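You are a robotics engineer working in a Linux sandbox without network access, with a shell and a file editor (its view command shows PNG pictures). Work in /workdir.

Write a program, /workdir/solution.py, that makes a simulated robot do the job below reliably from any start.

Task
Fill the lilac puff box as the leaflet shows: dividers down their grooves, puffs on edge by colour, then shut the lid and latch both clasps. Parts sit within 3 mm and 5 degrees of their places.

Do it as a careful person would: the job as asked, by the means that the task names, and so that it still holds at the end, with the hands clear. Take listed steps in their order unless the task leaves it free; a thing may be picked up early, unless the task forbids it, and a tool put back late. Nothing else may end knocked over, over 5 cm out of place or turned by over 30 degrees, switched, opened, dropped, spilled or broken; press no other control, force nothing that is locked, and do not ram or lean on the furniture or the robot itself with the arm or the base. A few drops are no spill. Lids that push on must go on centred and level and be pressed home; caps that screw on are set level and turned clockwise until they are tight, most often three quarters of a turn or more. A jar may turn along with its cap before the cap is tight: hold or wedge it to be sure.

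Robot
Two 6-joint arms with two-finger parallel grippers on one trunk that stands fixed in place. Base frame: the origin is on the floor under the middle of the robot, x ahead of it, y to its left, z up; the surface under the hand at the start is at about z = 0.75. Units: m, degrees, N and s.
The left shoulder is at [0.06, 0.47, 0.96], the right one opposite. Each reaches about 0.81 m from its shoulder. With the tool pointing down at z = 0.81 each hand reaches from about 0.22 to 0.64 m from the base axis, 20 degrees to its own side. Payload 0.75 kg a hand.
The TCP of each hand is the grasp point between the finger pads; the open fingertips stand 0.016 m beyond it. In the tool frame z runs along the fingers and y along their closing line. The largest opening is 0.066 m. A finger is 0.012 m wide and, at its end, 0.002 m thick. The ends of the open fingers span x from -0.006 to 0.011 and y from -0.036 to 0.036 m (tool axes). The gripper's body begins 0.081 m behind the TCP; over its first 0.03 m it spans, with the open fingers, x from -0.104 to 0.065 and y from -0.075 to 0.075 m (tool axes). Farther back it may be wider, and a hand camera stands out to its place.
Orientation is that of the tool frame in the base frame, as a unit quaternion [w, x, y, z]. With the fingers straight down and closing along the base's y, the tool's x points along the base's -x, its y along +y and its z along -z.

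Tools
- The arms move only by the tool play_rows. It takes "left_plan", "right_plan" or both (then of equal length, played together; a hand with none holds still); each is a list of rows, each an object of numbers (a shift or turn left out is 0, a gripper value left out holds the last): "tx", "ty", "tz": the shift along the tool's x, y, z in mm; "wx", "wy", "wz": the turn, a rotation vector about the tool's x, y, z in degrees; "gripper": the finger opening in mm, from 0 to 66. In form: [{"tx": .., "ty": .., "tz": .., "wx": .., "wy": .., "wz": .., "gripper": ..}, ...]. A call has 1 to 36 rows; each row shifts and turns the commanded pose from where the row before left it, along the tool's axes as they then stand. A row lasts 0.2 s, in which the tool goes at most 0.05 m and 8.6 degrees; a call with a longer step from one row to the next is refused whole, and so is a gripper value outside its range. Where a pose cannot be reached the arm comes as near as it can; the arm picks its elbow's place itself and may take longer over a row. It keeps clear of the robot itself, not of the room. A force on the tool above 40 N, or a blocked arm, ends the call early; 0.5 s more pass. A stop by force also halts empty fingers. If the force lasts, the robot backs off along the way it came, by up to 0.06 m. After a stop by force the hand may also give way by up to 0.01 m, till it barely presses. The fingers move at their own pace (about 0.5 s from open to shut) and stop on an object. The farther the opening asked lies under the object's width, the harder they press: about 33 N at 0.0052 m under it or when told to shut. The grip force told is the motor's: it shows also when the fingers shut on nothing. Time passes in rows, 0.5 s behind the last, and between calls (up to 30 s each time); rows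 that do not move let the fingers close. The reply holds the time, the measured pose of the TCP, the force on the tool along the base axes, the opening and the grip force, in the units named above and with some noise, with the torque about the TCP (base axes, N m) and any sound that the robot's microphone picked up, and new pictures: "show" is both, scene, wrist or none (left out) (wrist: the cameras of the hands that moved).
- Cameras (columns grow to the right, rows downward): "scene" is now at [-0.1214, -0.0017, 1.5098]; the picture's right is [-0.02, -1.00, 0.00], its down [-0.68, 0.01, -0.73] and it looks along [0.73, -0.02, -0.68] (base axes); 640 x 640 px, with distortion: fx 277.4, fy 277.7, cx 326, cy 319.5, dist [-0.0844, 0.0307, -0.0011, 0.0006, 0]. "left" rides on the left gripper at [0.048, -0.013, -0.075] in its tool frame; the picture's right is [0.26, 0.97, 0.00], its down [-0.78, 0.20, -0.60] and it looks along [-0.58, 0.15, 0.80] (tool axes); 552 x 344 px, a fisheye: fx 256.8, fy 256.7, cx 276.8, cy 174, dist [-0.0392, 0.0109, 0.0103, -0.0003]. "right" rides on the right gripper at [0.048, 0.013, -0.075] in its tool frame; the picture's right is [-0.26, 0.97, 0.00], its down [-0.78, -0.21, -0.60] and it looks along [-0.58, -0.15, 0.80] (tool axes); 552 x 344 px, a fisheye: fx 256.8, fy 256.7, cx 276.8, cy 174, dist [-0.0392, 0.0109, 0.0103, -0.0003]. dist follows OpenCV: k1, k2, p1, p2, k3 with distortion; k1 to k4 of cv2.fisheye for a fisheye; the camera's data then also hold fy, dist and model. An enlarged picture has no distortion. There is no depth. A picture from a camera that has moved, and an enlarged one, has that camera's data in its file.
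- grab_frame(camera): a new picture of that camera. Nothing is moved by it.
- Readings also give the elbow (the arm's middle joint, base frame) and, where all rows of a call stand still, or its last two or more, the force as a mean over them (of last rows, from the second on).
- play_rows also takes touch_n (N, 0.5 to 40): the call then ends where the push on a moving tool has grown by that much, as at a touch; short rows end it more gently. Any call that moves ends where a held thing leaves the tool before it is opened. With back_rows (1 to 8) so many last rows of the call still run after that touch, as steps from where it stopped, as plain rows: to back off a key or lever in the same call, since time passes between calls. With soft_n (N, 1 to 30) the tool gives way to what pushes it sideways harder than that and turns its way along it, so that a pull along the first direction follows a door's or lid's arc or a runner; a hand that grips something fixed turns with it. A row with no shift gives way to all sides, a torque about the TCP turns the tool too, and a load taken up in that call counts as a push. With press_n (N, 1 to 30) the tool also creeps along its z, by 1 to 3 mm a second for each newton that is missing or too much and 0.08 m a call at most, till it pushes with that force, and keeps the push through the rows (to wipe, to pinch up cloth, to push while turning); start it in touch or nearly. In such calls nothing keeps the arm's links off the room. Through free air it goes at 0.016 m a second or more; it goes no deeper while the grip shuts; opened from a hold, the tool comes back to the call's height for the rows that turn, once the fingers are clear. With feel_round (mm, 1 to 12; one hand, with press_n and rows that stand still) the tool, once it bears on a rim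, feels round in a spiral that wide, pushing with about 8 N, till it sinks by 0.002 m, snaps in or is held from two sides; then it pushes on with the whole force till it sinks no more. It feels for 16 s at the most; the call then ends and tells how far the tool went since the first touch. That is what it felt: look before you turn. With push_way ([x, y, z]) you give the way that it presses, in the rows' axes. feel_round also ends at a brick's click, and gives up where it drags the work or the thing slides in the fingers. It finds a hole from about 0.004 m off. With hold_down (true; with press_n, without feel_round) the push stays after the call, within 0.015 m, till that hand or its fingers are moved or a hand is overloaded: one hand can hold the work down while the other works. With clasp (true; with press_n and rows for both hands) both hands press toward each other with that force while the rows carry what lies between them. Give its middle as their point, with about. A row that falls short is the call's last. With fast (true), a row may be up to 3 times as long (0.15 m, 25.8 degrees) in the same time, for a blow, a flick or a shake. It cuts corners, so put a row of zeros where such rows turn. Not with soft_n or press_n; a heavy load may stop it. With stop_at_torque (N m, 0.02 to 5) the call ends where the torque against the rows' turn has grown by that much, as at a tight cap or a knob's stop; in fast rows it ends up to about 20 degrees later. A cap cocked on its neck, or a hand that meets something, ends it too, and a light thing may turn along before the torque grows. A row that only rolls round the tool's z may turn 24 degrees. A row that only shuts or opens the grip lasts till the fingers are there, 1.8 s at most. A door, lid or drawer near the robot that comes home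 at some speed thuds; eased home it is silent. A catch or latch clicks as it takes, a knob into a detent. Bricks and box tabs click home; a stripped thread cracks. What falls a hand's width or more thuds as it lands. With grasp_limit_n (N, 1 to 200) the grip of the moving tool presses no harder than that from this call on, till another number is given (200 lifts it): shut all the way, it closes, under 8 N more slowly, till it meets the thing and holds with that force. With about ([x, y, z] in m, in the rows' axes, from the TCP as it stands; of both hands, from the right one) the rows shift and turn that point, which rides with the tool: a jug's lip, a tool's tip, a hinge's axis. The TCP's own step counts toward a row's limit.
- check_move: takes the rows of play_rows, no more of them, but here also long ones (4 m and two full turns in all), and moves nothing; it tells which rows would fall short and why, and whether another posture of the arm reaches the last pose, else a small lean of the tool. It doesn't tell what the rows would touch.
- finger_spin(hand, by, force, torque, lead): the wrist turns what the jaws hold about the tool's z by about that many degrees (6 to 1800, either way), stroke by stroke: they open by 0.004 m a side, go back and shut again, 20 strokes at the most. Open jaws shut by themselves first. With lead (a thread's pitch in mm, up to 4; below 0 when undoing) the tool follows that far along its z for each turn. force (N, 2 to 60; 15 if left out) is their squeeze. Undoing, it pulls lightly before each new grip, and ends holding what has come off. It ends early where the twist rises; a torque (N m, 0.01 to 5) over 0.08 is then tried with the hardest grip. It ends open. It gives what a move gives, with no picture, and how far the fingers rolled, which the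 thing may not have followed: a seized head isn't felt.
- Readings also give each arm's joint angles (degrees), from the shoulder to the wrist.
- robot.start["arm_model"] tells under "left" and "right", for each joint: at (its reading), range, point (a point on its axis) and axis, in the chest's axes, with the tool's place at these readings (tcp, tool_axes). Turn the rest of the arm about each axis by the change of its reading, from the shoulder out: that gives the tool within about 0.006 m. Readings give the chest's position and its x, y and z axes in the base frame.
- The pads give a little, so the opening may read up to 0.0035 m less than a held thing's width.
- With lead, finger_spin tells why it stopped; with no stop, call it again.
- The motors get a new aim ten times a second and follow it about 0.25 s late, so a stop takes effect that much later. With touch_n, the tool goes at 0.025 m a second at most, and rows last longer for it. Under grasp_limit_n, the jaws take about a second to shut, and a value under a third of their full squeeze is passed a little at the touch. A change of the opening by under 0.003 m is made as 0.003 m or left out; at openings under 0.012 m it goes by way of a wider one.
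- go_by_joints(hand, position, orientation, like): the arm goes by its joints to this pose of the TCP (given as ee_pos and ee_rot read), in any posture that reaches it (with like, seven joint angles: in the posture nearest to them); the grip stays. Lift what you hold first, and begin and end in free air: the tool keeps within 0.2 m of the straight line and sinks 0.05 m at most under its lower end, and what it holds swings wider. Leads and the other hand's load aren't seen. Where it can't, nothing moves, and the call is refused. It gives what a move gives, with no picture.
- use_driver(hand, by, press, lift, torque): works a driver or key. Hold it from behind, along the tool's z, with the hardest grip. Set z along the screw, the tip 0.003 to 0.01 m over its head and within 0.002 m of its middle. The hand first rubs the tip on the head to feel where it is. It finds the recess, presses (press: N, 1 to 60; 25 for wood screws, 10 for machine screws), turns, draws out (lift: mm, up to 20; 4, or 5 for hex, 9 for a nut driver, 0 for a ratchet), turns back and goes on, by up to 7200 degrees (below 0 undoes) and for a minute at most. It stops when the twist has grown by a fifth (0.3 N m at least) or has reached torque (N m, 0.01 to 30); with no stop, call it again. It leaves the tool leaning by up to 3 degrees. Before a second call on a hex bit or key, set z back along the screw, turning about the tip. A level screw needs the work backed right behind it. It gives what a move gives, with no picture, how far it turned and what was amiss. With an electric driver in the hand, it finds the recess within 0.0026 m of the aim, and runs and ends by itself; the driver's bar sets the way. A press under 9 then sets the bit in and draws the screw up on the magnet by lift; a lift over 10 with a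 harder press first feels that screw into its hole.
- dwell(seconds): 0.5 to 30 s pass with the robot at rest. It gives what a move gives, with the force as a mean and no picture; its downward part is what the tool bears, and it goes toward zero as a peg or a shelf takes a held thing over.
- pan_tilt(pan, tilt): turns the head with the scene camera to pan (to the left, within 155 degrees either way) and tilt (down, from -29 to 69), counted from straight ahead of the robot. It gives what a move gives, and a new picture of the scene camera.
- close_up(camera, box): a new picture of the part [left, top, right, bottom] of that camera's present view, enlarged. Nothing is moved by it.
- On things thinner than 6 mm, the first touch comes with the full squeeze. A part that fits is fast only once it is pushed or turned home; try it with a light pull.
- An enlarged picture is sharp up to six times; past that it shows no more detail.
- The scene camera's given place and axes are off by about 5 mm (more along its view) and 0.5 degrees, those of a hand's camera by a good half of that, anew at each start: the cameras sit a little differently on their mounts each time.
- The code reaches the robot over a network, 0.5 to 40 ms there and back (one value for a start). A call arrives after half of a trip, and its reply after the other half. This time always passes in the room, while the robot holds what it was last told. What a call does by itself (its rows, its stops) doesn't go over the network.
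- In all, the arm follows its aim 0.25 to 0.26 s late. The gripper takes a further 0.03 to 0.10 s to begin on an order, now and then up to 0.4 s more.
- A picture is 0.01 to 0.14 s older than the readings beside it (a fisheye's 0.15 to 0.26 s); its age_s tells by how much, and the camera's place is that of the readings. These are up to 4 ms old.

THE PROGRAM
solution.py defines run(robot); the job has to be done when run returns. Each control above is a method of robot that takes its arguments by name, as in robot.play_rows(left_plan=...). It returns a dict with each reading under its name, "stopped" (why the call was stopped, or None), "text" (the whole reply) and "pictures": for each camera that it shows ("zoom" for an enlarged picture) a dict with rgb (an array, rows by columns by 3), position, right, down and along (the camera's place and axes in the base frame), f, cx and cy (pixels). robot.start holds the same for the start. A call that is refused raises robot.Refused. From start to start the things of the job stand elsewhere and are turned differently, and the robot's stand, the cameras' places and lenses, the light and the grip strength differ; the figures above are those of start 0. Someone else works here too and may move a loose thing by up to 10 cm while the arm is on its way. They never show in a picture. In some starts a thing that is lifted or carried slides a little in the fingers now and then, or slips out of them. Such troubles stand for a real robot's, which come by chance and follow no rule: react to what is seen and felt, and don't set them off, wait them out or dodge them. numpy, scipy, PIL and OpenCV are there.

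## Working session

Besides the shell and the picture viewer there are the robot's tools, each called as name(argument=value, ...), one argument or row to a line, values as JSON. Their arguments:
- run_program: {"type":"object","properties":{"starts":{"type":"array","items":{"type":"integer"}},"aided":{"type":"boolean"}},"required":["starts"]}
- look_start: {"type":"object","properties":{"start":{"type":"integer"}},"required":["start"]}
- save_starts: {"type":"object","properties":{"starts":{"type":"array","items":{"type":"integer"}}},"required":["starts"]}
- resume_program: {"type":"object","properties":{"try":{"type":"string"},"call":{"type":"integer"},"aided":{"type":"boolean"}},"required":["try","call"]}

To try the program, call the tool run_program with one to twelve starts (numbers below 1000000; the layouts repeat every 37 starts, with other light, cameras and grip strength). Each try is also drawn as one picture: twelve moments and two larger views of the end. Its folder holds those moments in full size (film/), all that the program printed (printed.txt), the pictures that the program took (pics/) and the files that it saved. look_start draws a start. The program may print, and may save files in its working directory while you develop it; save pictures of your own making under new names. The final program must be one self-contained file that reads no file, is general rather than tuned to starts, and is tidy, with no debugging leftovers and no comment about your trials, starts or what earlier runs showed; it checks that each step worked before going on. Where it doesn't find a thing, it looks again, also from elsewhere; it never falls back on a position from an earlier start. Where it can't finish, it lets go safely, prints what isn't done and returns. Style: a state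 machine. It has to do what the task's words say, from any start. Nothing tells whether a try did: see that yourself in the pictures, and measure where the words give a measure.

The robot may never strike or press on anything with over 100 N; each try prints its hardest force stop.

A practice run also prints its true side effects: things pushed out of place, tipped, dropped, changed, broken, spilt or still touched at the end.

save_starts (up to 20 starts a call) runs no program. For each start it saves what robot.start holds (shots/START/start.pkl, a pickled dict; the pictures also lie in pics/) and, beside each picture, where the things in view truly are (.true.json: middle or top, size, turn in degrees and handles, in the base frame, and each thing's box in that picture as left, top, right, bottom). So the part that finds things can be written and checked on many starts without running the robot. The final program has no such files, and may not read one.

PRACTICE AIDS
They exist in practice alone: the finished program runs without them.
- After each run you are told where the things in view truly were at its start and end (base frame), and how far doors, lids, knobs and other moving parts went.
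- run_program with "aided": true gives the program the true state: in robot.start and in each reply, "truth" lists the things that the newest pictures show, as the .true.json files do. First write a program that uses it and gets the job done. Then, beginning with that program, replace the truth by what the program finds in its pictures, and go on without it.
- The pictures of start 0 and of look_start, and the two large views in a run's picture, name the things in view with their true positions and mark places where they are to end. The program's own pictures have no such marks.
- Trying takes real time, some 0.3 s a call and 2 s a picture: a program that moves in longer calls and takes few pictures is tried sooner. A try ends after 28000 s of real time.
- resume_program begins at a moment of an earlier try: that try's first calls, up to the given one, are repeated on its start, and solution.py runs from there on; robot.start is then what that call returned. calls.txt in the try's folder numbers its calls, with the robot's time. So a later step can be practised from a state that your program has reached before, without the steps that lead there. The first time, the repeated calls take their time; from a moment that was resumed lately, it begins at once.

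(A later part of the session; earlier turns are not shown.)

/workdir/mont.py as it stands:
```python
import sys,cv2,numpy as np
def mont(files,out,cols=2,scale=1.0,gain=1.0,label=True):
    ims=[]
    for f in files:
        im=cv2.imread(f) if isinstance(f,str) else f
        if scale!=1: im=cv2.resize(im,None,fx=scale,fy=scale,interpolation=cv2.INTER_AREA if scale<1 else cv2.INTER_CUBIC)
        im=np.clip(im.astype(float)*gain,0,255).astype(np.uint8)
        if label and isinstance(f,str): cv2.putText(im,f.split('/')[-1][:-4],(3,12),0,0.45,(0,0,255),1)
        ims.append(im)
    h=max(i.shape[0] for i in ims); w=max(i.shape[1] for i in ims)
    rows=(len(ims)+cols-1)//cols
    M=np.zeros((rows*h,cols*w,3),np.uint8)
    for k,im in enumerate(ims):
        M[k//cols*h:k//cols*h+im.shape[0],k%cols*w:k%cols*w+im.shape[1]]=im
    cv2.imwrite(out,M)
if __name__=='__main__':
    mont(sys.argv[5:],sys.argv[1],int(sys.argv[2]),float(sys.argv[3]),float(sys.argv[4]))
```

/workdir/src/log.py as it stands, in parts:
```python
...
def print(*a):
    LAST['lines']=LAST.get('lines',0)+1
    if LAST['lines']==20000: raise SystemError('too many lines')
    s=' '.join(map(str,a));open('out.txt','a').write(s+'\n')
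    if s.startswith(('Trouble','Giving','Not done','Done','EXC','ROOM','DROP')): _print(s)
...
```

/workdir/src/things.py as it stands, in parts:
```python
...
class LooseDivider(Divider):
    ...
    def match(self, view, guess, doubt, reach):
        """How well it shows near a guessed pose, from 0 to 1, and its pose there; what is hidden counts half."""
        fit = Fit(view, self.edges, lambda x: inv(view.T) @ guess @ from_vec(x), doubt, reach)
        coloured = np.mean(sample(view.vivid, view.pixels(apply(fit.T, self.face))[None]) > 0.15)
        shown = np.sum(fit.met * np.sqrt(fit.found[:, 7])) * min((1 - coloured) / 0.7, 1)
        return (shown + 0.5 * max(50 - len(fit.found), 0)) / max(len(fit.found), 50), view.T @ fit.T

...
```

```bash
cd /workdir && grep -h "SEEN\|^AT\|CORRECT" runs/052_start7/out.txt | cut -c1-90 | head -70; grep "TRUE\|score" runs/052_start7/out.txt
```

```text
AT left 1 [-0.7 -0.1  5.2] [-0.5  0.  -0.1]
SEEN left 1 [-0.8 -0.   0. ] [ 0.3 -0.  -0.2]
AT left 0 [-0.6 -0.7  4.5] [-0.2  0.2  0.2]
SEEN left 0 [-0.6 -1.   0. ] [-0.6 -0.  -0.2]
SEEN left 1 [-0.2 -0.2  0. ] [-0.6  0.   0.3]
AT left 2 [-0.2 -0.8 11.1] [-0.8 -0.2 -0.1]
SEEN left 2 [ 0.1 -1.1  0. ] [ 0.1  0.  -1.3]
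AT right 3 [ 0.2 -1.   6.6] [-0.2  0.1  0.1]
SEEN right 2 [ 0.1 -1.   0. ] [-0.2  0.  -0.9]
SEEN right 3 [-1.   0.1  0. ] [-0.5  0.  -0.1]
AT right 4 [-0.7 -2.1  7.7] [-0.2  0.2 -0.1]
SEEN right 4 [-0.3 -1.7  0. ] [-1.  0.  0.]
CORRECT 4 [-0.3 -1.7  0. ] [-1.  0.  0.]
AT right 4 [-0.2 -0.6  6.9] [-0.2  0.1  0. ]
SEEN right 4 [ 1.6 -0.6  0. ] [-1.   0.   0.2]
AT right 5 [-0.8 -0.5  7.6] [-0.1  0.1  0. ]
SEEN right 4 [1.8 0.4 0. ] [-0.5 -0.   0.2]
SEEN right 5 [-0.1 -0.1  0. ] [-1.  -0.   0.7]
CORRECT 4 [1.8 0.4 0. ] [-0.5 -0.   0.2]
AT right 4 [-0.8 -0.5  5.5] [-0.2  0.2 -0.1]
SEEN right 4 [-1.1 -1.5  0. ] [-1.6  0.   0.2]
SEEN right 5 [-0.5 -0.5  0. ] [-1.3 -0.   0.7]
AT right 6 [ 0.5 -0.7  6.5] [-0.  -0.2 -0. ]
SEEN right 6 [-0.6  1.2  0. ] [-0.6  0.  -0.6]
AT right 7 [1.4 0.9 5. ] [ 0.5  0.  -0.5]
SEEN right 6 [-0.2  2.3  0. ] [-0.3 -0.  -0.5]
SEEN right 7 [2.3 1.2 0. ] [-1.1  0.   0.3]
CORRECT 6 [-0.2  2.3  0. ] [-0.3 -0.  -0.5]
SEEN left 2 [ 1.3 -0.1  0. ] [-0.7  0.  -1.1]
SEEN left 3 [0.4 1.5 0. ] [-0.3  0.   0. ]
SEEN right 4 [-0.3 -1.7  0. ] [-0.9  0.   0.5]
SEEN right 5 [ 0.2 -0.9  0. ] [-1.  -0.   0.7]
SEEN right 7 [4.3 3.3 0. ] [ 5.  -0.  -3.6]
CORRECT 3 [0.4 1.5 0. ] [-0.3  0.   0. ]
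SEEN left 0 [-0.6 -0.1  0. ] [ 0.5 -0.  -0.2]
SEEN left 1 [-0.6  0.4  0. ] [ 0.3  0.  -0.2]
SEEN left 2 [-1.3  0.3  0. ] [0.3 0.  0.1]
SEEN right 4 [-0.4 -1.2  0. ] [-0.2  0.   0.7]
SEEN right 5 [ 0.  -0.6  0. ] [-0.6  0.   0.9]
SEEN right 7 [4.2 2.7 0. ] [ 1.2  0.3 -7.1]
AT right 3 [-0.2  0.   3.8] [ 0.3 -0.  -0.3]
SEEN right 2 [-1.7 -0.4  0. ] [-0.1  0.   0.3]
SEEN right 3 [-0.8  1.1  0. ] [-0.2  0.   0.1]
CORRECT 7 [4.2 2.7 0. ] [ 1.2  0.3 -7.1]
SEEN right 2 [-1.7 -0.3  0. ] [-0.2  0.   0.5]
SEEN right 3 [-0.5  0.1  0. ] [-0.7 -0.   0.1]
SEEN right 4 [-0.1 -2.1  0. ] [-1.1  0.   0.3]
SEEN right 5 [ 0.2 -1.4  0. ] [-1.1 -0.   0.2]
AT right 6 [-1.2 -0.7 10. ] [-0.2  0.1 -0. ]
SEEN right 6 [-0.3 -0.1  0. ] [-0.4 -0.   0.2]
CORRECT 2 [-1.7 -0.3  0. ] [-0.2  0.   0.5]
AT right 2 [0.2 0.5 5. ] [0.  0.  0.3]
SEEN right 2 [-2.2  0.6  0. ] [-0.7 -0.   0.7]
SEEN right 3 [-1.6  1.8  0. ] [-1.1 -0.  -0.4]
CORRECT 4 [-0.1 -2.1  0. ] [-1.1  0.   0.3]
AT right 4 [-0.6 -0.7  7.4] [-0.2  0.3  0.1]
SEEN right 4 [ 0.2 -1.2  0. ] [-1.1  0.   0.5]
SEEN right 5 [-0.4 -1.5  0. ] [-1.1 -0.   0.1]
CORRECT 2 [-2.2  0.6  0. ] [-0.7 -0.   0.7]
AT right 2 [-1.2 -3.3  4.1] [-0.5  0.4  0.2]
SEEN right 2 [-1.6 -1.1  0. ] [-0.5  0.   0.6]
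SEEN right 3 [-1.1 -1.7  0. ] [-0.7  0.   0.4]
CORRECT 5 [-0.4 -1.5  0. ] [-1.1 -0.   0.1]
AT right 5 [-0.4 -0.7  6.6] [0.1 0.1 0.2]
SEEN right 4 [0.4 0.4 0. ] [-0.4 -0.  -0. ]
SEEN right 5 [ 0.9 -0.6  0. ] [-0.6  0.   0.3]
CORRECT 2 [-1.6 -1.1  0. ] [-0.5  0.   0.6]
SEEN left 0 [-0.7 -0.2  0. ] [ 0.6 -0.   0. ]
SEEN left 1 [-0.2  0.7  0. ] [ 0.5 -0.   0.1]
SEEN left 3 [-0.8 -1.3  0. ] [0.  0.  0.8]
TRUE mean of dividers [-0.14 -0.2   0.  ]
TRUE D0 [-0.3 -0.3  0. ] -0 0
TRUE D1 [-0.1 -0.3  0. ] 1 0
TRUE D2 [ 0.2 -0.2  0. ] -0 0
TRUE D3 [ 0.4 -0.2  0. ] -0 0
TRUE D4 [-0.6  0.5  0. ] -0 0
TRUE P0 [-1.4 -1.   0. ] -0 90
TRUE P1 [-1.4 -0.2  0. ] 1 90
TRUE P2 [ 0.7 -0.4  0. ] 1 90
TRUE P3 [-0.8 -1.1  0. ] 2 90
TRUE P4 [-0.6  1.2  0. ] -0 90
TRUE P5 [0.1 0.2 0. ] 1 90
TRUE P6 [-2.  -0.3  0. ] 1 90
TRUE P7 [1.  1.5 0. ] -0 90
TRUE P8 [-0.4  2.3  0. ] 1 90
TRUE P9 [-0.7  0.9  0. ] -0 90
Done score: n 15 worst P8 2.3 P6 2.0 P0 1.8 yaw 2
```

```bash
cd /workdir && grep -n "def roam" -A32 src/track.py; grep -n "def search" -A28 src/track.py;  sed -n 335,420p runs/052_start13/out.txt | cut -c1-170
```

```text
184:def roam(view, seen, thing, guesses, sigma):
185-    """Shifts and turns guessed poses onto a thing's colour patch, and keeps the best few at each height."""
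186-    def moved(guess, x):
187-        return pose(p=x[:3]) @ guess @ from_vec(np.r_[0, 0, 0, x[3:]])
188-
189-    levels = {}
190-    for guess in guesses:
191-        x, score = search(view, thing, lambda x: seen @ moved(guess, x) @ form(thing, np.zeros(7)), sigma, 1000)
192-        levels.setdefault(round(guess[2, 3] / 0.02), []).append((score, moved(guess, x)))
193-    return [T for trials in levels.values() for _, T in sorted(trials, key=lambda trial: -trial[0])[:6]]
167:def search(view, thing, place, sigma, count):
168-    """Draws trials of numbers x for the best cover of a thing's colour patch: x and a score up to 1."""
169-    colouring = np.nan_to_num(thing.colouring(view) - 0.5).astype(np.float32)
170-    x = np.zeros(len(sigma))
171-    for spread in (60, 30, 15, 8, 4):
172-        points, signs = thing.patch(np.linalg.inv(place(x))[:3, 3])
173-        uv, J = slopes(lambda x: view.pixels(apply(place(x), points)), x)
174-        near = np.all(np.abs(uv - [view.w / 2, view.h / 2]) < 0.6 * view.w, 1) & (apply(place(x), points)[:, 2] > 0.03)
175-        if near.sum() < 10:
176-            return x, 0.0
177-        steps = draw_steps(J[near].reshape(-1, len(x)), sigma, spread, count)
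178-        blurred = cv2.GaussianBlur(colouring, (0, 0), 1 + spread / 15)
179-        scores = sample(blurred, uv[near] + np.tensordot(steps, J[near], (1, 2)), 0.0) @ signs[near]
180-        x = x + steps[np.argmax(scores - 0.001 * np.sum(((x + steps) / sigma) ** 2, 1))]
181-    return x, scores.max()
182-
183-
184-def roam(view, seen, thing, guesses, sigma):
185-    """Shifts and turns guessed poses onto a thing's colour patch, and keeps the best few at each height."""
186-    def moved(guess, x):
187-        return pose(p=x[:3]) @ guess @ from_vec(np.r_[0, 0, 0, x[3:]])
188-
189-    levels = {}
190-    for guess in guesses:
191-        x, score = search(view, thing, lambda x: seen @ moved(guess, x) @ form(thing, np.zeros(7)), sigma, 1000)
192-        levels.setdefault(round(guess[2, 3] / 0.02), []).append((score, moved(guess, x)))
193-    return [T for trials in levels.values() for _, T in sorted(trials, key=lambda trial: -trial[0])[:6]]
  128 r tray ok  s 0.94 n 62 moved [-1.2 -2.1 -0.3] tip [  8.7  53.6 130.1] [-7.6 18.9 43.7]
  128    spot green puff s 0.90 n 70 [ 2.9  0.3 14. ] [   2.5    0.8 -178.4]
    stray [  10.  -231.2   44. ] [ -2.4  -0.5 170.9] [-0.16 -0.99 -0.01]
STATE pick_puff call 517 t 738 goal 9
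    grip 0.2 26.6 [  10.4 -234.2   60.8] [ 0.7  3.1 -9.1] entry [0. 0. 0.]
  129 r tray ok  s 0.75 n 33 moved [ 0.1 -0.2 -0.1] tip [-2.8 51.  91.8] [0.5 3.  5.4]
  129    spot green puff s 0.92 n 70 [-1.   0.1 -1. ] [ 0.3  0.  -0.2]
    stray [  11.  -231.4   43. ] [ -2.4  -0.1 170.7] [-0.16 -0.99 -0.  ]
    reached [-0.8 -0.  -0.4] [-0.1 -0.2  0.2]
    width 0.0096
STATE seat_puff call 526 t 755 goal 9
  130 r box ok  s 0.59 n 72 moved [ 2.  -2.6  0.3] tip [ -4.3 -73.2 121.7] [-0.7 -4.2  0.1]
  130    held ok s 0.88 n 66 by [ 0.3  1.  -0. ] [ 2.3 -0.   0.1] at [ -2.4 -72.4 104.4] [ 1.7 -0.5  0.2]
    ribbon None
STATE drop_puff call 530 t 761 goal 9
  131 r box ok  s 0.77 n 37 moved [1.8 2.  0.1] tip [ -2.7 -74.5  78.5] [-2.  -3.8  0.2]
  131    held ok s 0.92 n 69 by [ 0.3 -0.2 -0.2] [-0.5 -0.   0.1] at [ -0.6 -74.3  60.9] [-0.2 -0.1  0.4]
  132 r box ok  s 0.55 n 27 moved [-1.3  2.5 -0.3] tip [ -3.8 -75.7  54.3] [-1.4 -2.9 -0.5]
  132    held ok s 0.89 n 67 by [ 0.2 -0.2 -0.3] [-0.3 -0.  -0.1] at [ -1.8 -75.6  36.5] [ 0.2  0.8 -0.4]
  133 r box ok  s 0.79 n 31 moved [ 0.4  0.7 -0. ] tip [ -3.1 -75.1  55.8] [-1.3 -3.7 -0.1]
  133    held ok s 0.91 n 68 by [ 0.1 -0.  -0.1] [-0.1 -0.   0.1] at [ -0.8 -74.9  37.9] [0.2 0.  0.1]
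AT right 9 [ 0.2 -0.5  6.9] [0.2 0.  0.1]
  134 r box ok  s 0.62 n 41 moved [1.3 3.6 0.1] tip [ -2.8 -76.4  91.7] [-0.8 -4.2 -0.1]
  134    spot green puff s 0.83 n 64 [ 0.8 -0.4  0.2] [ 1.2  0.  -0.1]
SEEN right 8 [1.7 0.  0. ] [ 1.6  0.  -0. ]
  134    spot green puff s 0.88 n 68 [ 3.6 -1.1  0.2] [ 1.2 -0.   0.2]
SEEN right 9 [ 3.8 -1.1  0. ] [ 1.2 -0.   0.2]
STATE lift_misplaced call 543 t 774 goal 9
CORRECT 8 [1.7 0.  0. ] [ 1.6  0.  -0. ]
  135 r box ok  s 0.83 n 39 moved [-0.9  2.2 -0.1] tip [  2.5 -57.2  62.9] [ 0.7 -3.8 -0.4]
    down [ 2.1 -0.9 22.7] [ 0.2 -4.1  0.1]
Trouble: the green puff leaves the fingers no room
STATE regroup call 554 t 789 goal 9
STATE find_puff call 556 t 791 goal 9
  136 l box ok  s 0.58 n 92 moved [1.6 0.9 0.3] tip [ 41.6 -90.  201.2] [ -2.7  -8.3 -51.5]
  136    spot green puff s 0.59 n 27 [  8.6 -14.2  10.5] [32.7  1.  11.3]
    stray [  1.3 -80.2  40.5] [32.6 -2.2  0.6] [-0.02  0.84  0.54]
  137 r box ok  s 0.59 n 88 moved [ 3.6  1.8 -0. ] tip [ 44.6 -45.2 148. ] [  3.8 -10.   49.5]
  137    spot green puff s 0.82 n 60 [ 3.6 -0.9  2.2] [ 2.9  1.1 11.5]
    stray [  0.4 -56.2  31. ] [3.  0.8 0.6] [-0.01  1.    0.05]
STATE pick_puff call 565 t 814 goal 9
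    grip 5.4 62.0 [  0.5 -55.9  29.6] [  8.3 -11.5  90.3] entry [ -0.     0.01 -15.56]
  138 r box ok  s 0.42 n 58 moved [ 1.7  1.2 -1. ] tip [ -0.9 -68.5  71.8] [  8.3 -11.   92. ]
  138    spot green puff s 0.75 n 39 [-0.8 -3.3  2.5] [2.3 0.  0.4]
    stray [ -0.8 -59.4  30.9] [5.3 0.9 2. ] [-0.03  1.    0.09]
    reached [ 1.5 -1.7 -0.2] [0.  0.1 0.2]
    width 0.0453
  139    spot green puff s 0.75 n 53 [-0.3  2.9  2.3] [ 2.7 -0.  -2.4]
STATE pass_puff call 578 t 838 goal 8
  140    held ok s 0.79 n 56 by [-0.2  0.6  0.6] [-0.   0.  -0.1] at [ -3.5 -66.6 121.8] [ -6.  177.5   4.7]
  141    spot green puff s 0.78 n 60 [-10.7  -6.9  -2.6] [1.6 0.1 4.8]
  142    spot green puff s 0.95 n 70 [-0.  -1.6 -0.5] [-1.6 -0.  -0.2]
  143    held ok s 0.81 n 61 by [-1.   0.1  2.1] [0.4 0.  0.2] at [  29.  -142.   247.5] [-73.8   3.6 -20.8]
STATE check_puffs call 591 t 864 goal 8
  144 l box ok  s 0.51 n 68 moved [-2.6 -1.3  0.7] tip [  3.5  65.6 125.4] [-0.4 -3.9 -1.2]
  144    held ok s 0.77 n 58 by [ 0.3  0.4 -0.4] [ 0.7 -0.  -0.3] at [  3.1  65.9 108.4] [ 0.6 -3.9 -1.2]
  144    spot pink puff s 0.31 n 24 False
SEEN left 4 False
  144    spot pink puff s 0.43 n 33 False
SEEN left 5 False
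STATE lay_aside call 593 t 867 goal 8
  145 l rack ok  s 0.97 n 77 moved [-0.1  0.3  0.1] tip [  1.   75.6 133.2] [-1.3 -0.5  0.6]
  145    held ok s 0.75 n 56 by [ 0.1 -0.1 -0.3] [-0.3 -0.   0.2] at [148.9 378.9 115.9] [ -0.6  -0.5 -10.4]
STATE find_puff call 599 t 878 goal 8
  146 l box ok  s 0.91 n 161 moved [ -1.6 -12.6   0.7] tip [ 13.9  40.5 183.3] [ 13.2  18.  -71.4]
  146    spot pink puff s 0.47 n 37 [ 2.5  4.8 37.7] [17.2 -1.  11.7]
    stray [ 2.7 25.5 67.7] [17.  -2.7  0.4] [-0.01  0.96  0.29]
  147 l box ok  s 0.78 n 82 moved [-1.6 -2.7  0. ] tip [ 18.3  22.9 128.7] [ 11.4  17.3 -71. ]
  147    spot pink puff s 0.96 n 75 [ 3.4 -9.2  4.4] [-1.  -0.4 11.2]
    stray [-0.2 13.2 31. ] [-1.  -0.3 -0.2] [ 0.    1.   -0.02]
STATE find_puff call 606 t 889 goal 8
  148 l box ok  s 0.93 n 178 moved [ 2.1  2.6 -0.1] tip [ 24.9  -0.3 192.6] [  3.8   4.3 -71.1]
  148    spot pink puff s 0.92 n 57 [ 1.4 -0.7 -0.6] [-0.7 -2.7 11.7]
    stray [-0.2 31.  31. ] [-0.9 -2.7  0.4] [-0.01  1.   -0.02]
  149 l box ok  s 0.82 n 86 moved [-2.4 -2.9  0. ] tip [ 14.8  28.  130. ] [ 11.3  17.  -70.9]
  149    spot pink puff s 0.94 n 65 [ 1.2 -0.   3.5] [-1.3 -0.6 11.4]
    stray [-0.4 31.1 31. ] [-1.3 -0.5  0.1] [-0.    1.   -0.02]
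STATE check_puffs call 612 t 898 goal 8
  150 l box ok  s 0.79 n 117 moved [-1.3  3.1 -0.1] tip [  1.4  30.3 124.2] [ 0.5 -3.9  0.2]
  150    spot pink puff s 0.90 n 69 [-0.1 -0.1  0.6] [-0.   0.   0.3]
SEEN left 4 [0.9 0.4 0. ] [-0.   0.   0.3]
  150    spot pink puff s 0.96 n 74 [-0.2 -0.2  0.7] [-0.6 -0.   0. ]
SEEN left 5 [ 1.1 -0.2  0. ] [-0.6 -0.   0. ]
STATE check_puffs call 615 t 904 goal 8
  151 l box ok  s 0.70 n 106 moved [ 3.7  1.4 -0.3] tip [ -4.4 -11.8 122.8] [ 0.7 -4.5  0. ]
  151    spot yellow puff s 0.92 n 72 [ 0.6 -0.4 -0.2] [-0.7  0.   0.1]
```

```bash
cd /workdir && cat > t69.py <<'E'
import re,glob,numpy as np,sys
np.set_printoptions(precision=2,suppress=True,linewidth=200)
for f in sorted(sum((glob.glob(f'runs/{p}*/out.txt') for p in sys.argv[1:]),[])):
    R=[]
    for l in open(f):
        m=re.match(r'\s+\d+ (\w) box ok\s+s ([\d.]+) n (\d+) moved \[(.*?)\]',l)
        if m: R.append((m[1]=='l',float(m[2]),int(m[3]),*map(float,m[4].split())))
    R=np.array(R,float);o=f.split('/')[1]
    for a in(1,0):
        r=R[R[:,0]==a]
        if len(r): o+='  %s n%3d share %s moved rms %s'%('LR'[1-a],len(r),np.percentile(r[:,1],[5,25,50]),np.sqrt((r[:,3:5]**2).mean(0)))
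    print(o)
E
python t69.py 049 052; python mont.py v/m.jpg 2 0.9 1 runs/052_start13/d130.jpg runs/052_start13/d132.jpg runs/052_start13/d144.jpg runs/052_start13/d146.jpg
```

```text
049_start202  L n 85 share [0.64 0.73 0.79] moved rms [1.81 2.62]  R n 43 share [0.47 0.59 0.73] moved rms [1.3  2.17]
049_start215  L n 47 share [0.68 0.74 0.79] moved rms [1.58 2.12]  R n 72 share [0.55 0.63 0.72] moved rms [1.84 1.69]
049_start227  L n 91 share [0.59 0.69 0.74] moved rms [1.77 2.06]  R n 21 share [0.52 0.56 0.57] moved rms [0.94 0.88]
049_start23  L n185 share [0.57 0.67 0.73] moved rms [1.69 1.92]  R n 58 share [0.56 0.62 0.71] moved rms [1.61 1.89]
049_start242  L n 77 share [0.56 0.69 0.75] moved rms [1.55 2.19]  R n 28 share [0.44 0.62 0.69] moved rms [0.7  1.85]
049_start25  L n116 share [0.62 0.71 0.76] moved rms [1.54 1.98]
049_start282  L n 95 share [0.61 0.66 0.72] moved rms [2.03 1.66]  R n 44 share [0.61 0.68 0.73] moved rms [1.35 2.16]
049_start295  L n 67 share [0.63 0.68 0.73] moved rms [1.59 1.84]  R n 26 share [0.56 0.66 0.72] moved rms [0.94 2.34]
049_start298  L n140 share [0.56 0.69 0.75] moved rms [1.78 1.92]  R n 26 share [0.64 0.71 0.76] moved rms [1.4  1.49]
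049_start33  L n105 share [0.59 0.68 0.75] moved rms [1.67 1.81]
049_start34  L n134 share [0.61 0.69 0.74] moved rms [1.49 1.36]  R n  1 share [0.84 0.84 0.84] moved rms [0.4 1.1]
049_start36  L n 78 share [0.62 0.69 0.73] moved rms [1.73 1.5 ]  R n 29 share [0.64 0.68 0.73] moved rms [0.86 1.04]
052_start0  L n 89 share [0.53 0.69 0.75] moved rms [1.96 2.46]
052_start13  L n 61 share [0.64 0.7  0.79] moved rms [1.5  2.77]  R n 38 share [0.53 0.59 0.63] moved rms [1.51 2.2 ]
052_start19  L n 71 share [0.64 0.72 0.76] moved rms [1.91 1.84]  R n 36 share [0.56 0.67 0.72] moved rms [0.9  2.09]
052_start21  L n 95 share [0.62 0.7  0.77] moved rms [1.59 1.44]
052_start24  L n 78 share [0.59 0.71 0.79] moved rms [1.6  1.94]  R n 23 share [0.62 0.67 0.7 ] moved rms [1.13 1.09]
052_start7  L n 58 share [0.63 0.71 0.79] moved rms [1.37 2.4 ]  R n174 share [0.6  0.68 0.73] moved rms [1.56 1.71]
```

View /workdir/v/m.jpg

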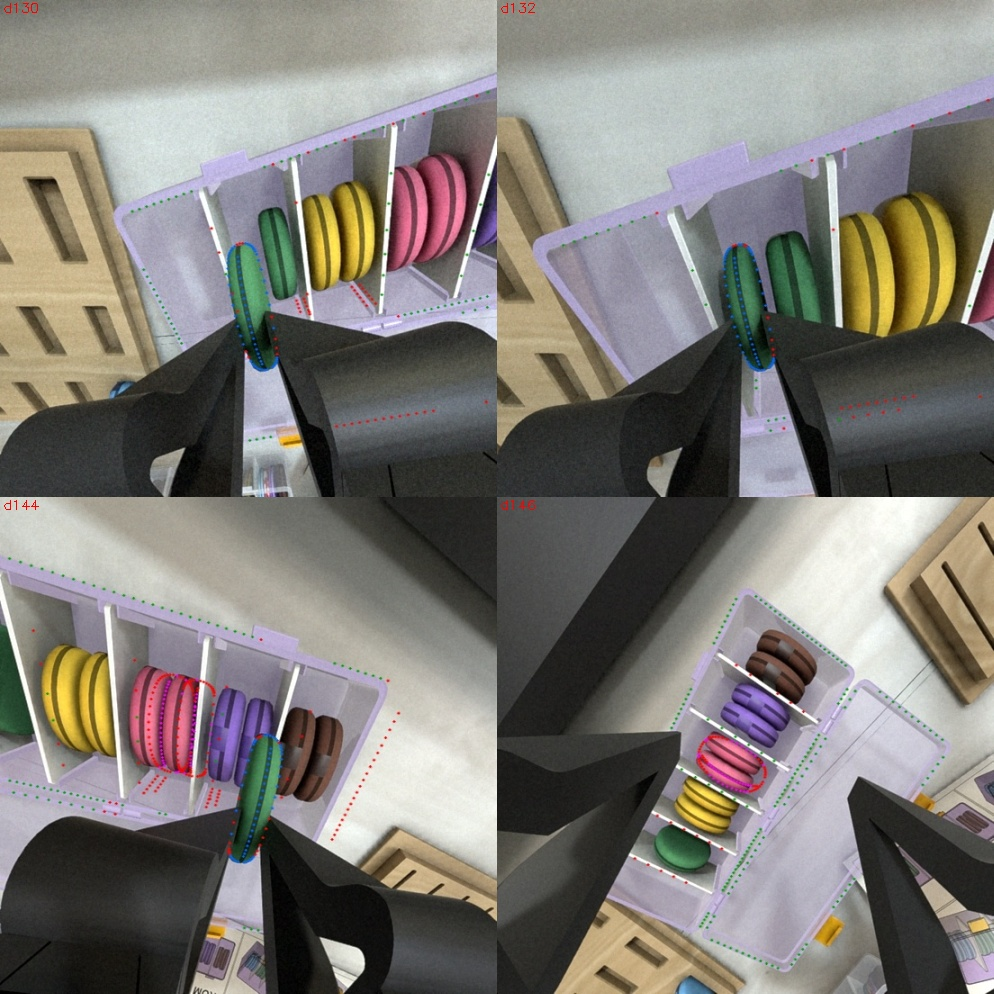

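```bash
cd /workdir && sed -n 345,576p src/things.py
```

```text
def downward(across, tilts):
    """Directions square to the given ones, tilted away from the steepest."""
    level = unit(np.cross(across, [1e-4, 0, 1]))
    return np.cos(np.radians(tilts)) * np.cross(across, level) + np.sin(np.radians(tilts)) * level


def tool_poses(across, along, tips):
    T = np.tile(np.eye(4), (len(tips), 1, 1))
    T[:, :3] = np.stack([np.cross(across, along), across, along, tips], -1)
    return T @ inv(TIP)


def patch_of(outline, margin):
    """Points just inside and just outside an outline, with their signs."""
    points = [outline[::3, :3] + d * margin * outline[::3, 6:9] for d in (1, 3, -1, -3)]
    return np.vstack(points), np.repeat([1, 1, -1, -1], len(points[0])) / (2 * len(points[0]))


def behind_fingers(points, eye, opening):
    """Which points, in a tool's frame, its fingers hide from an eye."""
    p = points[:, None] + np.linspace(0, 0.04, 21)[:, None] * unit(eye - points)[:, None]
    x, out, h = p[..., 0], np.abs(p[..., 1]) - opening / 2, TIP[2, 3] - p[..., 2]
    return np.any((h > -0.002) & (out > -0.0015) & (out < 0.459 * h + 0.004) & (x > -0.003 - 0.354 * h) & (x < 0.011 + 0.189 * h), 1)


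def finger_lines(eye, opening):
    """The outline of both fingertips in the tool frame, with inward directions."""
    lines = []
    for s in (-1, 1):
        y = s * (opening / 2 - 0.00013)
        near, far = np.array([0.0088, y + s * 0.0017, 0.0164]), np.array([-0.0012, y, 0.0164])
        pieces = [(near, near + 0.026 * np.array([0.189, s * 0.459, -1]), (-1, 0, 0))]
        if s * (y - eye[1]) > 0.004:
            pieces += [(far, far + 0.026 * np.array([-0.354, s * 0.097, -1]), (0, s, 0)),
                       (far + [0.001, 0, 0], far + [0.009, 0, 0], (0, s, 0))]
        lines += [edge_points(a, b, inward, np.linalg.norm(b - a) / 12)[1:] for a, b, inward in pieces]
    return np.vstack(lines)


class Box:
    name = 'box'
    turns = range(-75, 76, 15)

    def __init__(self):
        self.pose, self.home, self.seen = None, None, False
        self.lid, self.dividers, self.puffs, self.latched = 180.0, set(), {}, set()
        rim, lid_rim = frame_lines(0.0489, 0.13315, 0.0565, 0.007, 0.004), frame_lines(0.0489, 0.1332, 0.06015, 0.007, 0.007)
        self.rim, self.lid_rim = (lines[self.plain(lines)] for lines in (rim, lid_rim))
        self.ribs = np.vstack([line_points((x, y + d, 0.005), (x, y + d, 0.045), 0.007)
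                               for x in (-0.0446, 0.0446) for y in GROOVES for d in (-0.003, 0.003)])

    @staticmethod
    def plain(lines):
        """Which points of a rim are clear of the catches and the hinges."""
        x, y = lines[:, 0], np.abs(lines[:, 1])
        catch = (x < -0.048) & (np.abs(y - 0.075) < 0.016)
        hinge = (x > 0.048) & ((y < 0.012) | (np.abs(y - 0.096) < 0.012))
        return ~catch & ~hinge

    def colouring(self, view):
        return np.clip(view.lilac / 0.09, 0, 1) * (np.abs(view.tint[..., 0] - 0.05) < 0.15)

    def patch(self, eye):
        body = stepped_outline(eye, [(0.05, 0.134, 0.0), (0.05, 0.134, 0.058)])
        if self.lid > 150:
            lid = stepped_outline(eye - [0.106, 0, 0], [(0.05, 0.134, 0.047), (0.05, 0.134, 0.058)])
            body = np.vstack([body[body[:, 6] >= 0], moved_lines(shift(0.106), lid[lid[:, 6] <= 0])])
        return patch_of(body, 0.006)

    def edges(self, view, T, reach):
        return (self.open_edges if self.lid else self.shut_edges)(view, T, reach)

    def gap(self, points, at):
        """Signed distances from the open box; for a part at a point within it, all but that hollow counts as solid."""
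        over = points[..., 2] - RIM_HEIGHT
        if abs(at[1]) < 0.1327 and abs(at[0]) < 0.049:
            walls = [-0.1327, 0.1327] + [GROOVES[k] for k in self.dividers]
            low, high = max(y for y in walls if y <= at[1]), min(y for y in walls if y > at[1])
            hollow = gap_to_block(points - (0, (low + high) / 2, 1.004), (0.0472, (high - low) / 2 - 0.00115, 1))
            ribs = [gap_to_block(np.abs(points - (0, y, 0)) - (0.045, 0, 0), (0.002, 0.004, 0.05)) for y in GROOVES]
            return np.min([np.maximum(over, -hollow)] + ribs, 0)
        if abs(at[1]) < 0.1327 and abs(at[0] - 0.106) < 0.049:
            return np.maximum(over, -gap_to_block(points - (0.106, 0, 1.048), (0.0472, 0.1315, 1)))
        return gap_to_block(points - (0.053, 0, 0), (0.1036, 0.135, RIM_HEIGHT))

    def floor(self, point):
        """The height of the lowest surface under a point of the base frame."""
        return 0.004 * np.all(np.abs(apply(inv(self.pose), point)[:2]) < (0.049, 0.133))

    def divider_offset(self, view, camera, k):
        """How far from its seat a divider's top edge shows to a camera that stands beside it, or None."""
        T = inv(camera) @ self.pose
        eye = inv(T)[:3, 3]
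        y = GROOVES[k] + np.sign(GROOVES[k] - eye[1]) * Divider.half[1]
        top = edge_points((-0.04, y, RIM_HEIGHT), (0.04, y, RIM_HEIGHT), (0, eye[1] - y, 0), 0.003)
        reach = np.ceil(0.0045 * view.f[0] / np.linalg.norm(top[:, :3].mean(0) - eye))
        found = best_peaks(find_steps(view, -view.lilac, T, top, reach, 0.02))
        rays = view.rays(found[found[:, 7] > 0, 3:5]) @ T[:3, :3]
        offsets = eye[1] + rays[:, 1] * (RIM_HEIGHT - eye[2]) / rays[:, 2] - y
        return float(np.percentile(np.abs(offsets), 60)) if len(offsets) >= 8 else None

    def clasp_front(self, view, camera, y):
        """How far out from the box's middle a yellow clasp stands, or None if none shows."""
        C = inv(self.pose) @ camera
        rays = view.rays(np.argwhere((view.hue[..., 1] < -0.5) & (view.grey > 0.2))[:, ::-1]) @ C[:3, :3].T
        points = C[:3, 3] + rays * (0.046 - C[2, 3]) / rays[:, 2:]
        out = -points[(np.abs(points[:, 1] - y) < 0.009) & (np.abs(points[:, 0] + 0.075) < 0.025), 0]
        return float(np.percentile(out, 99)) if len(out) > 100 else None

    def shut_edges(self, view, T, reach):
        corners = np.vstack([corners_of((-x, x), (-y, y), (z,)) for x, y, z in (
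            (0.0506, 0.131, 0), (0.048, 0.1338, 0), (0.0502, 0.1325, 0.0715), (0.0475, 0.1353, 0.0715))])
        bead = edge_points((-0.0472, -0.12, 0.0694), (-0.0472, 0.12, 0.0694), (-1, 0, 0), 0.005)
        plain = np.where(view.hue[..., 1] < -0.5, np.float32('nan'), view.shade)
        return np.vstack([find_steps(view, view.plastic, T, hull_lines(inv(T)[:3, 3], corners, 0.005), reach, 0.02),
                          find_steps(view, plain, T, bead, reach, 0.04), *self.divider_tops(view, T, reach)])

    def divider_tops(self, view, T, reach):
        tops = [line_points((-0.036, GROOVES[k], RIM_HEIGHT), (0.036, GROOVES[k], RIM_HEIGHT), 0.012) for k in self.dividers]
        return [find_ridges(view, view.shade, T, np.vstack(tops), 0.0023, reach, 0.06)] if tops else []

    def open_edges(self, view, T, reach):
        eye = inv(T)[:3, 3]
        outside = np.sum((eye - self.rim[:, :3]) * -self.rim[:, 6:9], 1)
        grazing = np.abs(outside) < 0.25 * (eye[2] - 0.0565)
        lines = np.vstack([self.rim[~grazing], moved_lines(lid_pose(self.lid), self.lid_rim)])
        found = [find_ridges(view, view.plastic, T, lines, 0.0035, reach, 0.015)]
        if grazing.any():
            clean = self.rim[grazing]
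            clean[:, 6:9] *= np.where(outside[grazing] > 0, -1, 1)[:, None]
            clean[:, :3] -= 0.00183 * clean[:, 6:9]
            found.append(find_steps(view, view.plastic, T, clean, reach, 0.012))
        sight = np.abs(eye - self.ribs[:, :3])
        ribs = self.ribs[(sight[:, 1] < 0.7 * sight[:, 0]) & (sight[:, 0] > 0.3 * sight[:, 2])]
        if len(ribs) and view.f[0] / np.linalg.norm(eye) > 1200:
            found.append(find_ridges(view, view.plastic, T, ribs, 0.0018, reach, 0.012))
        return np.vstack(found + self.divider_tops(view, T, reach))


class Stand:
    """A stepped wooden plate with slots."""
    turns = range(-75, 91, 15)

    def __init__(self):
        self.pose, self.seen, self.full = None, False, set(range(len(self.slots)))

    def colouring(self, view):
        return np.clip(np.maximum(view.wood / 0.25, view.vivid / 0.2 - 1.5), 0, 1)

    def patch(self, eye):
        return patch_of(stepped_outline(eye, self.steps), 0.005)

    def gap(self, points, at):
        return np.min([gap_to_block(points, step) for step in self.steps[1:]], 0)

    def edges(self, view, T, reach):
        plate = find_steps(view, view.wood, T, stepped_outline(inv(T)[:3, 3], self.steps), reach, 0.05)
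        return np.vstack([plate, self.contents(view, T, reach)]) if self.full else plate


class Rack(Stand):
    name = 'rack'
    steps = [(0.0695, 0.1093, 0.0), (0.0695, 0.1093, 0.008), (0.0595, 0.098, 0.02)]
    slots = [np.array([0.0, y, 0.035]) for y in (0.076, 0.038, 0.0, -0.038, -0.076)]

    def gap(self, points, at):
        return np.min([super().gap(points, at)] + [gap_to_block(points - self.slots[k], Divider.half) for k in self.full], 0)

    def contents(self, view, T, reach):
        tops = [line_points(self.slots[k] + [-0.042, 0, 0.027], self.slots[k] + [0.042, 0, 0.027], 0.006)
                for k in self.full]
        return find_ridges(view, view.shade, T, np.vstack(tops), 0.002, reach, 0.06)


class Tray(Stand):
    name = 'tray'
    steps = [(0.1215, 0.1092, 0.0), (0.1215, 0.1092, 0.008), (0.1115, 0.099, 0.02)]
    slots = [np.array([x, y, 0.035]) for x in (-0.08, 0.0, 0.08) for y in (0.078, 0.026, -0.026, -0.078)]
    colours = None

    def contents(self, view, T, reach):
        bands = np.vstack([band_lines(inv(T)[:3, 3], self.slots[k], 36) for k in self.full])
        return find_ridges(view, -view.shade, T, bands[bands[:, 2] > 0.025], 0.003, reach, 0.08)

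    def sort_colours(self, view, camera):
        """Tells each slot's colour from a picture of the full tray, two puffs to a colour."""
        T = inv(camera) @ self.pose
        tints = []
        for slot in self.slots:
            band = band_lines(inv(T)[:3, 3], slot)[:, :3]
            rim = band[band[:, 2] > 0.035]
            uv = view.pixels(apply(T, np.vstack([rim + [0, d, 0] for d in (-0.004, 0.004)])))
            seen = sample(view.tint, uv[None])[0]
            seen = seen[np.isfinite(seen[:, 0])]
            tints.append(np.median(seen, 0) if len(seen) > 3 else (np.nan, np.nan))
        wanted = np.array([PUFF_TINTS[colour] for colour, _ in PLACES])
        cost = np.nan_to_num(np.linalg.norm(np.array(tints)[:, None] - wanted, axis=2), nan=0.5)
        self.colours = [PLACES[k][0] for k in linear_sum_assignment(cost)[1]]


def planar(x):
    return flat_pose(x[0], x[1], 0, np.degrees(x[2]))


def find_on_table(view, thing, others):
    """The thing's pose on the table, away from others, from a picture of the head camera; or None.
    Once a hand's camera has seen the thing, it is sought only round that place."""
    xs, ys = np.arange(0.1, 0.8, 0.01), np.arange(-0.7, 0.7, 0.01)
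    grid = np.dstack(np.meshgrid(xs, ys, indexing='ij') + (np.full((len(xs), len(ys)), TABLE + 0.02),))
    amount = cv2.GaussianBlur(np.nan_to_num(sample(thing.colouring(view), view.project(grid))), (0, 0), 5)
    for other in others:
        amount[np.linalg.norm(grid - other.pose[:3, 3], axis=2) < 0.2] = 0
    if thing.seen:
        amount[np.linalg.norm(grid - thing.pose[:3, 3], axis=2) > 0.18] = 0
    trials = []
    for _ in range(1 if thing.seen else 3):
        centre = grid[np.unravel_index(amount.argmax(), amount.shape)]
        amount[np.linalg.norm(grid - centre, axis=2) < 0.17] = 0
        for yaw in thing.turns:
            seed = flat_pose(centre[0], centre[1], TABLE, yaw)
            x, score = search(view, thing, lambda x: inv(view.T) @ seed @ planar(x), np.array([0.04, 0.03, 0.1]), 500)
            if score > 0.45 and all(apart(seed @ planar(x), other.pose) > 0.15 for other in others):
                trials.append((score, seed @ planar(x)))
    best, most = None, 0.2
    for _, seed in sorted(trials, key=lambda t: -t[0])[:5]:
        fit = Fit(view, thing.edges, lambda x: inv(view.T) @ seed @ planar(x) @ shift(z=x[3]),
                  np.array([0.01, 0.01, 0.05, 0.002]), 8)
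        if fit.share > most and fit.count >= 20:
            best, most = seed @ planar(fit.x), fit.share
    return best
```

```bash
cd /workdir && sed -n 1,166p src/track.py; cat lib.py | head -60
```

```text
# ---------------------------------------------------------------- fitting line models to pictures

RANDOM = np.random.default_rng(0)


def sample(image, uv, border=np.nan):
    uv = np.asarray(uv, np.float32)
    flat = uv.reshape(uv.shape[0], -1, 2)
    out = cv2.remap(image, flat[..., 0], flat[..., 1], cv2.INTER_LINEAR,
                    borderMode=cv2.BORDER_CONSTANT, borderValue=(border,) * 4)
    return out.reshape(uv.shape[:-1] + image.shape[2:])


def line_points(a, b, spacing):
    """Points along a straight piece, each with the piece's direction."""
    a, b = np.asarray(a, float), np.asarray(b, float)
    n = max(1, int(round(np.linalg.norm(b - a) / spacing)))
    s = (np.arange(n)[:, None] + 0.5) / n
    return np.hstack([a + s * (b - a), np.tile(unit(b - a), (n, 1))])


def profiles(view, image, points, tangents, reach, step=0.5, along=2.0):
    """Picture values across model lines (camera frame): pixels, normals, offsets, values."""
    uv = view.pixels(points)
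    t = unit(view.pixels(points + 1e-4 * tangents) - uv + 1e-9)
    n = np.column_stack([-t[:, 1], t[:, 0]])
    offsets = np.arange(-reach, reach + step / 2, step)
    grid = uv[:, None] + offsets[None, :, None] * n[:, None]
    values = np.mean([sample(image, grid + s * along * t[:, None]) for s in (-1, -0.5, 0, 0.5, 1)], 0)
    return uv, n, offsets, values


def window_mean(values, offsets, low, high):
    """Means of each profile over [offset + low, offset + high]; low and high are per profile."""
    step = offsets[1] - offsets[0]
    bad = np.isnan(values)
    stack = np.dstack([np.cumsum(np.where(bad, 0, values), 1), np.cumsum(bad, 1)]).astype(np.float32)
    rows = np.arange(len(values))[:, None] + np.zeros(len(offsets))

    def at(d):
        return sample(stack, np.dstack([np.arange(len(offsets)) - 0.5 + d[:, None] / step, rows]))

    total = at(high) - at(low)
    return np.where(total[..., 1] < 0.01, total[..., 0] * step / (high - low)[:, None], np.nan)


def find_ridges(view, image, T, lines, width, reach, faint):
    """How well a bright line shows at each distance from the model's lines."""
    points, tangents = apply(T, lines[:, :3]), lines[:, 3:6] @ T[:3, :3].T
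    w = np.clip(width * view.f[0] / np.maximum(points[:, 2], 0.02), 1.5, 30)
    side = np.maximum(w / 2, 1.5)
    uv, n, offsets, values = profiles(view, image, points, tangents, np.ceil(reach + w.max() + 3))
    middle = window_mean(values, offsets, -w / 2, w / 2)
    before = window_mean(values, offsets, -w / 2 - side, -w / 2)
    after = window_mean(values, offsets, w / 2, w / 2 + side)
    score = np.sqrt(np.clip(middle - before, 0, None) * np.clip(middle - after, 0, None))
    return evidence(lines, uv, n, score[:, np.abs(offsets) <= reach] / faint)


def find_steps(view, image, T, lines, reach, faint):
    """How much the value rises toward the side that columns 6 to 8 name; of colours, how much they differ."""
    points, tangents = apply(T, lines[:, :3]), lines[:, 3:6] @ T[:3, :3].T
    uv, n, offsets, values = profiles(view, image, points, tangents, np.ceil(reach + 5))
    w = np.full(len(points), 2.0)
    rises = [window_mean(v, offsets, 0 * w, w) - window_mean(v, offsets, -w, 0 * w)
             for v in np.atleast_3d(values).transpose(2, 0, 1)]
    if image.ndim == 3:
        score = np.linalg.norm(rises, axis=0)
    else:
        inward = view.pixels(points + 1e-4 * lines[:, 6:9] @ T[:3, :3].T) - uv
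        score = rises[0] * np.sign(np.sum(inward * n, 1))[:, None]
    return evidence(lines, uv, n, score[:, np.abs(offsets) <= reach] / faint)


def evidence(lines, uv, n, score):
    """A row for each model point in view: the point, its pixel, its normal, then scores by half pixels."""
    rows = np.column_stack([lines[:, :3], uv, n, np.clip(np.nan_to_num(score), 0, None)])
    return rows[np.isfinite(score[:, score.shape[1] // 2])]


def best_peaks(rows):
    """A row for each model point: the point, the pixel of its best peak, the normal, a weight."""
    score = rows[:, 7:]
    offsets = (np.arange(score.shape[1]) - score.shape[1] // 2) / 2
    inner = score[:, 1:-1]
    peak = (inner >= score[:, :-2]) & (inner > score[:, 2:])
    k = np.argmax(peak * inner * (1 - 0.3 * (offsets[1:-1] / offsets[-1]) ** 2), 1) + 1
    i = np.arange(len(score))
    a, b, c = score[i, k - 1], score[i, k], score[i, k + 1]
    found = peak[i, k - 1] & (b > 1)
    place = found * (offsets[k] + 0.25 * (a - c) / np.minimum(a - 2 * b + c, -1e-9))
    return np.column_stack([rows[:, :3], rows[:, 3:5] + place[:, None] * rows[:, 5:7], rows[:, 5:7],
                            found * np.clip(b / 4, 0, 1)])


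def misses(view, T, found):
    return np.sum((view.pixels(apply(T, found[:, :3])) - found[:, 3:5]) * found[:, 5:7], 1)


def slopes(function, x):
    value = function(x)
    return value, np.stack([(function(x + 1e-6 * e) - value) / 1e-6 for e in np.eye(len(x))], -1)


def draw_steps(J, sigma, spread, count):
    """Random steps, the first of them zero, that move a model's pixels by about spread."""
    cover = np.linalg.inv(J.T @ J * (3 / len(J) / spread ** 2) + np.diag(1 / sigma ** 2))
    steps = RANDOM.normal(size=(count, len(sigma))) @ np.linalg.cholesky(cover).T
    steps[0] = 0
    return steps


class Fit:
    """Fits numbers x, known to within sigma, so that a model at place(x) meets its edges in a view."""

    def __init__(self, view, edges, place, sigma, reach, start=None):
        self.view, self.edges, self.place, self.sigma = view, edges, place, sigma
        self.x = np.zeros(len(sigma)) if start is None else start
        while reach > 4:
            self.scan(reach)
            reach = np.ceil(reach / 2.5)
        for reach in (4, 3, 2.5):
            self.refine(reach)
        self.T = place(self.x)
        self.met = (np.abs(misses(view, self.T, self.found)) < 1.0) & (self.found[:, 7] > 0)
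        self.count = int(self.met.sum())
        self.share = self.count / max(len(self.found), 1)

    def scan(self, reach):
        """Draws ever closer rounds of trials that gather the most edge strength."""
        rows = self.edges(self.view, self.place(self.x), reach)
        if len(rows) < 6:
            return
        J = slopes(lambda x: misses(self.view, self.place(x), rows), self.x)[1]
        strength = np.clip(rows[:, 7:] / 4, 0, 1).astype(np.float32)
        middle, step = strength.shape[1] // 2, np.zeros(len(self.x))
        for spread in reach * np.array([0.5, 0.5, 0.3, 0.2, 0.1, 0.05]):
            scores = cv2.GaussianBlur(strength, (0, 0), 0.5 + spread / 3, sigmaY=1e-3)
            scores[:, [0, -1]] = 0
            trials = step + draw_steps(J, self.sigma, spread, 1500)
            at = np.clip(np.rint(2 * trials @ J.T).astype(int) + middle, 0, 2 * middle)
            gathered = scores[np.arange(len(J)), at].sum(1)
            step = trials[np.argmax(gathered - 0.3 * np.sum(((self.x + trials) / self.sigma) ** 2, 1))]
        self.x = self.x + step

    def refine(self, reach):
        self.found = found = best_peaks(self.edges(self.view, self.place(self.x), reach))
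        prior = 1 / (2 * self.sigma) ** 2
        for _ in range(3):
            r, J = slopes(lambda x: misses(self.view, self.place(x), found), self.x)
            w = found[:, 7] / (1 + (r / (reach / 2.5)) ** 2) ** 2
            self.cover = np.linalg.inv(J.T @ (J * w[:, None]) + np.diag(prior))
            self.x = self.x - self.cover @ (J.T @ (w * r) + prior * self.x)

    def doubt(self, function):
        """The largest standard error of a point that depends on the fitted numbers."""
        J = slopes(function, self.x)[1]
        return float(np.sqrt(np.linalg.eigvalsh(J @ self.cover @ J.T).max()))


def form(part, x):
    """A part as a grip has shaped it, after a small move by six numbers and a change of its thickness by a seventh."""
    return from_vec(x) @ np.diag([part.narrow, part.squash + x[6], 1, 1])


from dev import *
for f in('geo','track','things','arm','job'):exec(open(f'/workdir/src/{f}.py').read())
from mont import mont
np.set_printoptions(precision=2)
def logview(e,cast=None):
    rgb=e['rgb'] if 'rgb' in e else cv2.imdecode(e['jpg'],1)
    return View(dict(rgb=rgb,right=[1,0,0],down=[0,1,0],along=[0,0,1],position=[0,0,0],f=e['f'][0],cx=e['c'][0],cy=e['c'][1]),e.get('cast',cast))
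def fmt(T): v=to_vec(T);return '%s %s'%((v[:3]*1000).round(1),np.degrees(v[3:]).round(1))
def fake(e):
    a=Arm.__new__(Arm);a.name=e['arm'];a.q=e['q'];a.base=e.get('base',np.eye(4));a.offset=e['offset'];a.mount=e['mount'];a.cast=e.get('cast');a.width=e['width'];a.offsets={'box':0,'rack':0,'tray':0};a.held=e.get('held0');a.part=None;return a
def log(r): return pickle.load(open(glob.glob(f'/workdir/runs/{r.rstrip("/") if r.endswith("/") else r+"*"}/log.pkl')[0],'rb'))
def zoom(v,P,r=40,s=5,lines=(),gain=None):
    u=v.pixels(P);x0,y0=int(u[0])-r,int(u[1])-r
    im=np.clip(v.rgb[:,:,::-1]*(gain or 200/v.white.max()),0,255).astype(np.uint8)
    M=np.float32([[s,0,-x0*s+(s-1)/2],[0,s,-y0*s+(s-1)/2]]);o=cv2.warpAffine(im,M,(2*r*s,2*r*s),flags=cv2.INTER_CUBIC)
    for L,c in lines:
        for p in v.pixels(L):
            q=M@[*p,1]
            if abs(q).max()<3000: cv2.circle(o,(int(q[0]*16),int(q[1]*16)),18,c,-1,cv2.LINE_AA,4)
    return o
def scatter(x,y,cols,title='',size=(520,400)):
    im=np.full((size[1],size[0],3),255,np.uint8);x0,x1,y0,y1=x.min(),x.max(),y.min(),y.max()
    X=lambda v:int(40+(v-x0)/(x1-x0)*(size[0]-50));Y=lambda v:int(size[1]-20-(v-y0)/(y1-y0)*(size[1]-40))
    for lo,hi,ax in((x0,x1,0),(y0,y1,1)):
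        st=min(s for s in(.001,.002,.005,.01,.02,.05,.1,.2,.5,1,2,5,10,20,50) if (hi-lo)/s<9)
        for v in np.arange(np.ceil(lo/st)*st,hi,st):
            cv2.line(im,*(((X(v),0),(X(v),size[1]-15)) if ax==0 else((35,Y(v)),(size[0],Y(v)))),(220,220,220));cv2.putText(im,'%g'%round(v,3),(X(v)-12,size[1]-3) if ax==0 else(0,Y(v)),0,0.38,(0,0,0))
    for a,b,c in zip(x,y,cols): cv2.circle(im,(X(a),Y(b)),2,c,-1)
    cv2.putText(im,title,(50,12),0,0.5,(0,0,0));return im
```

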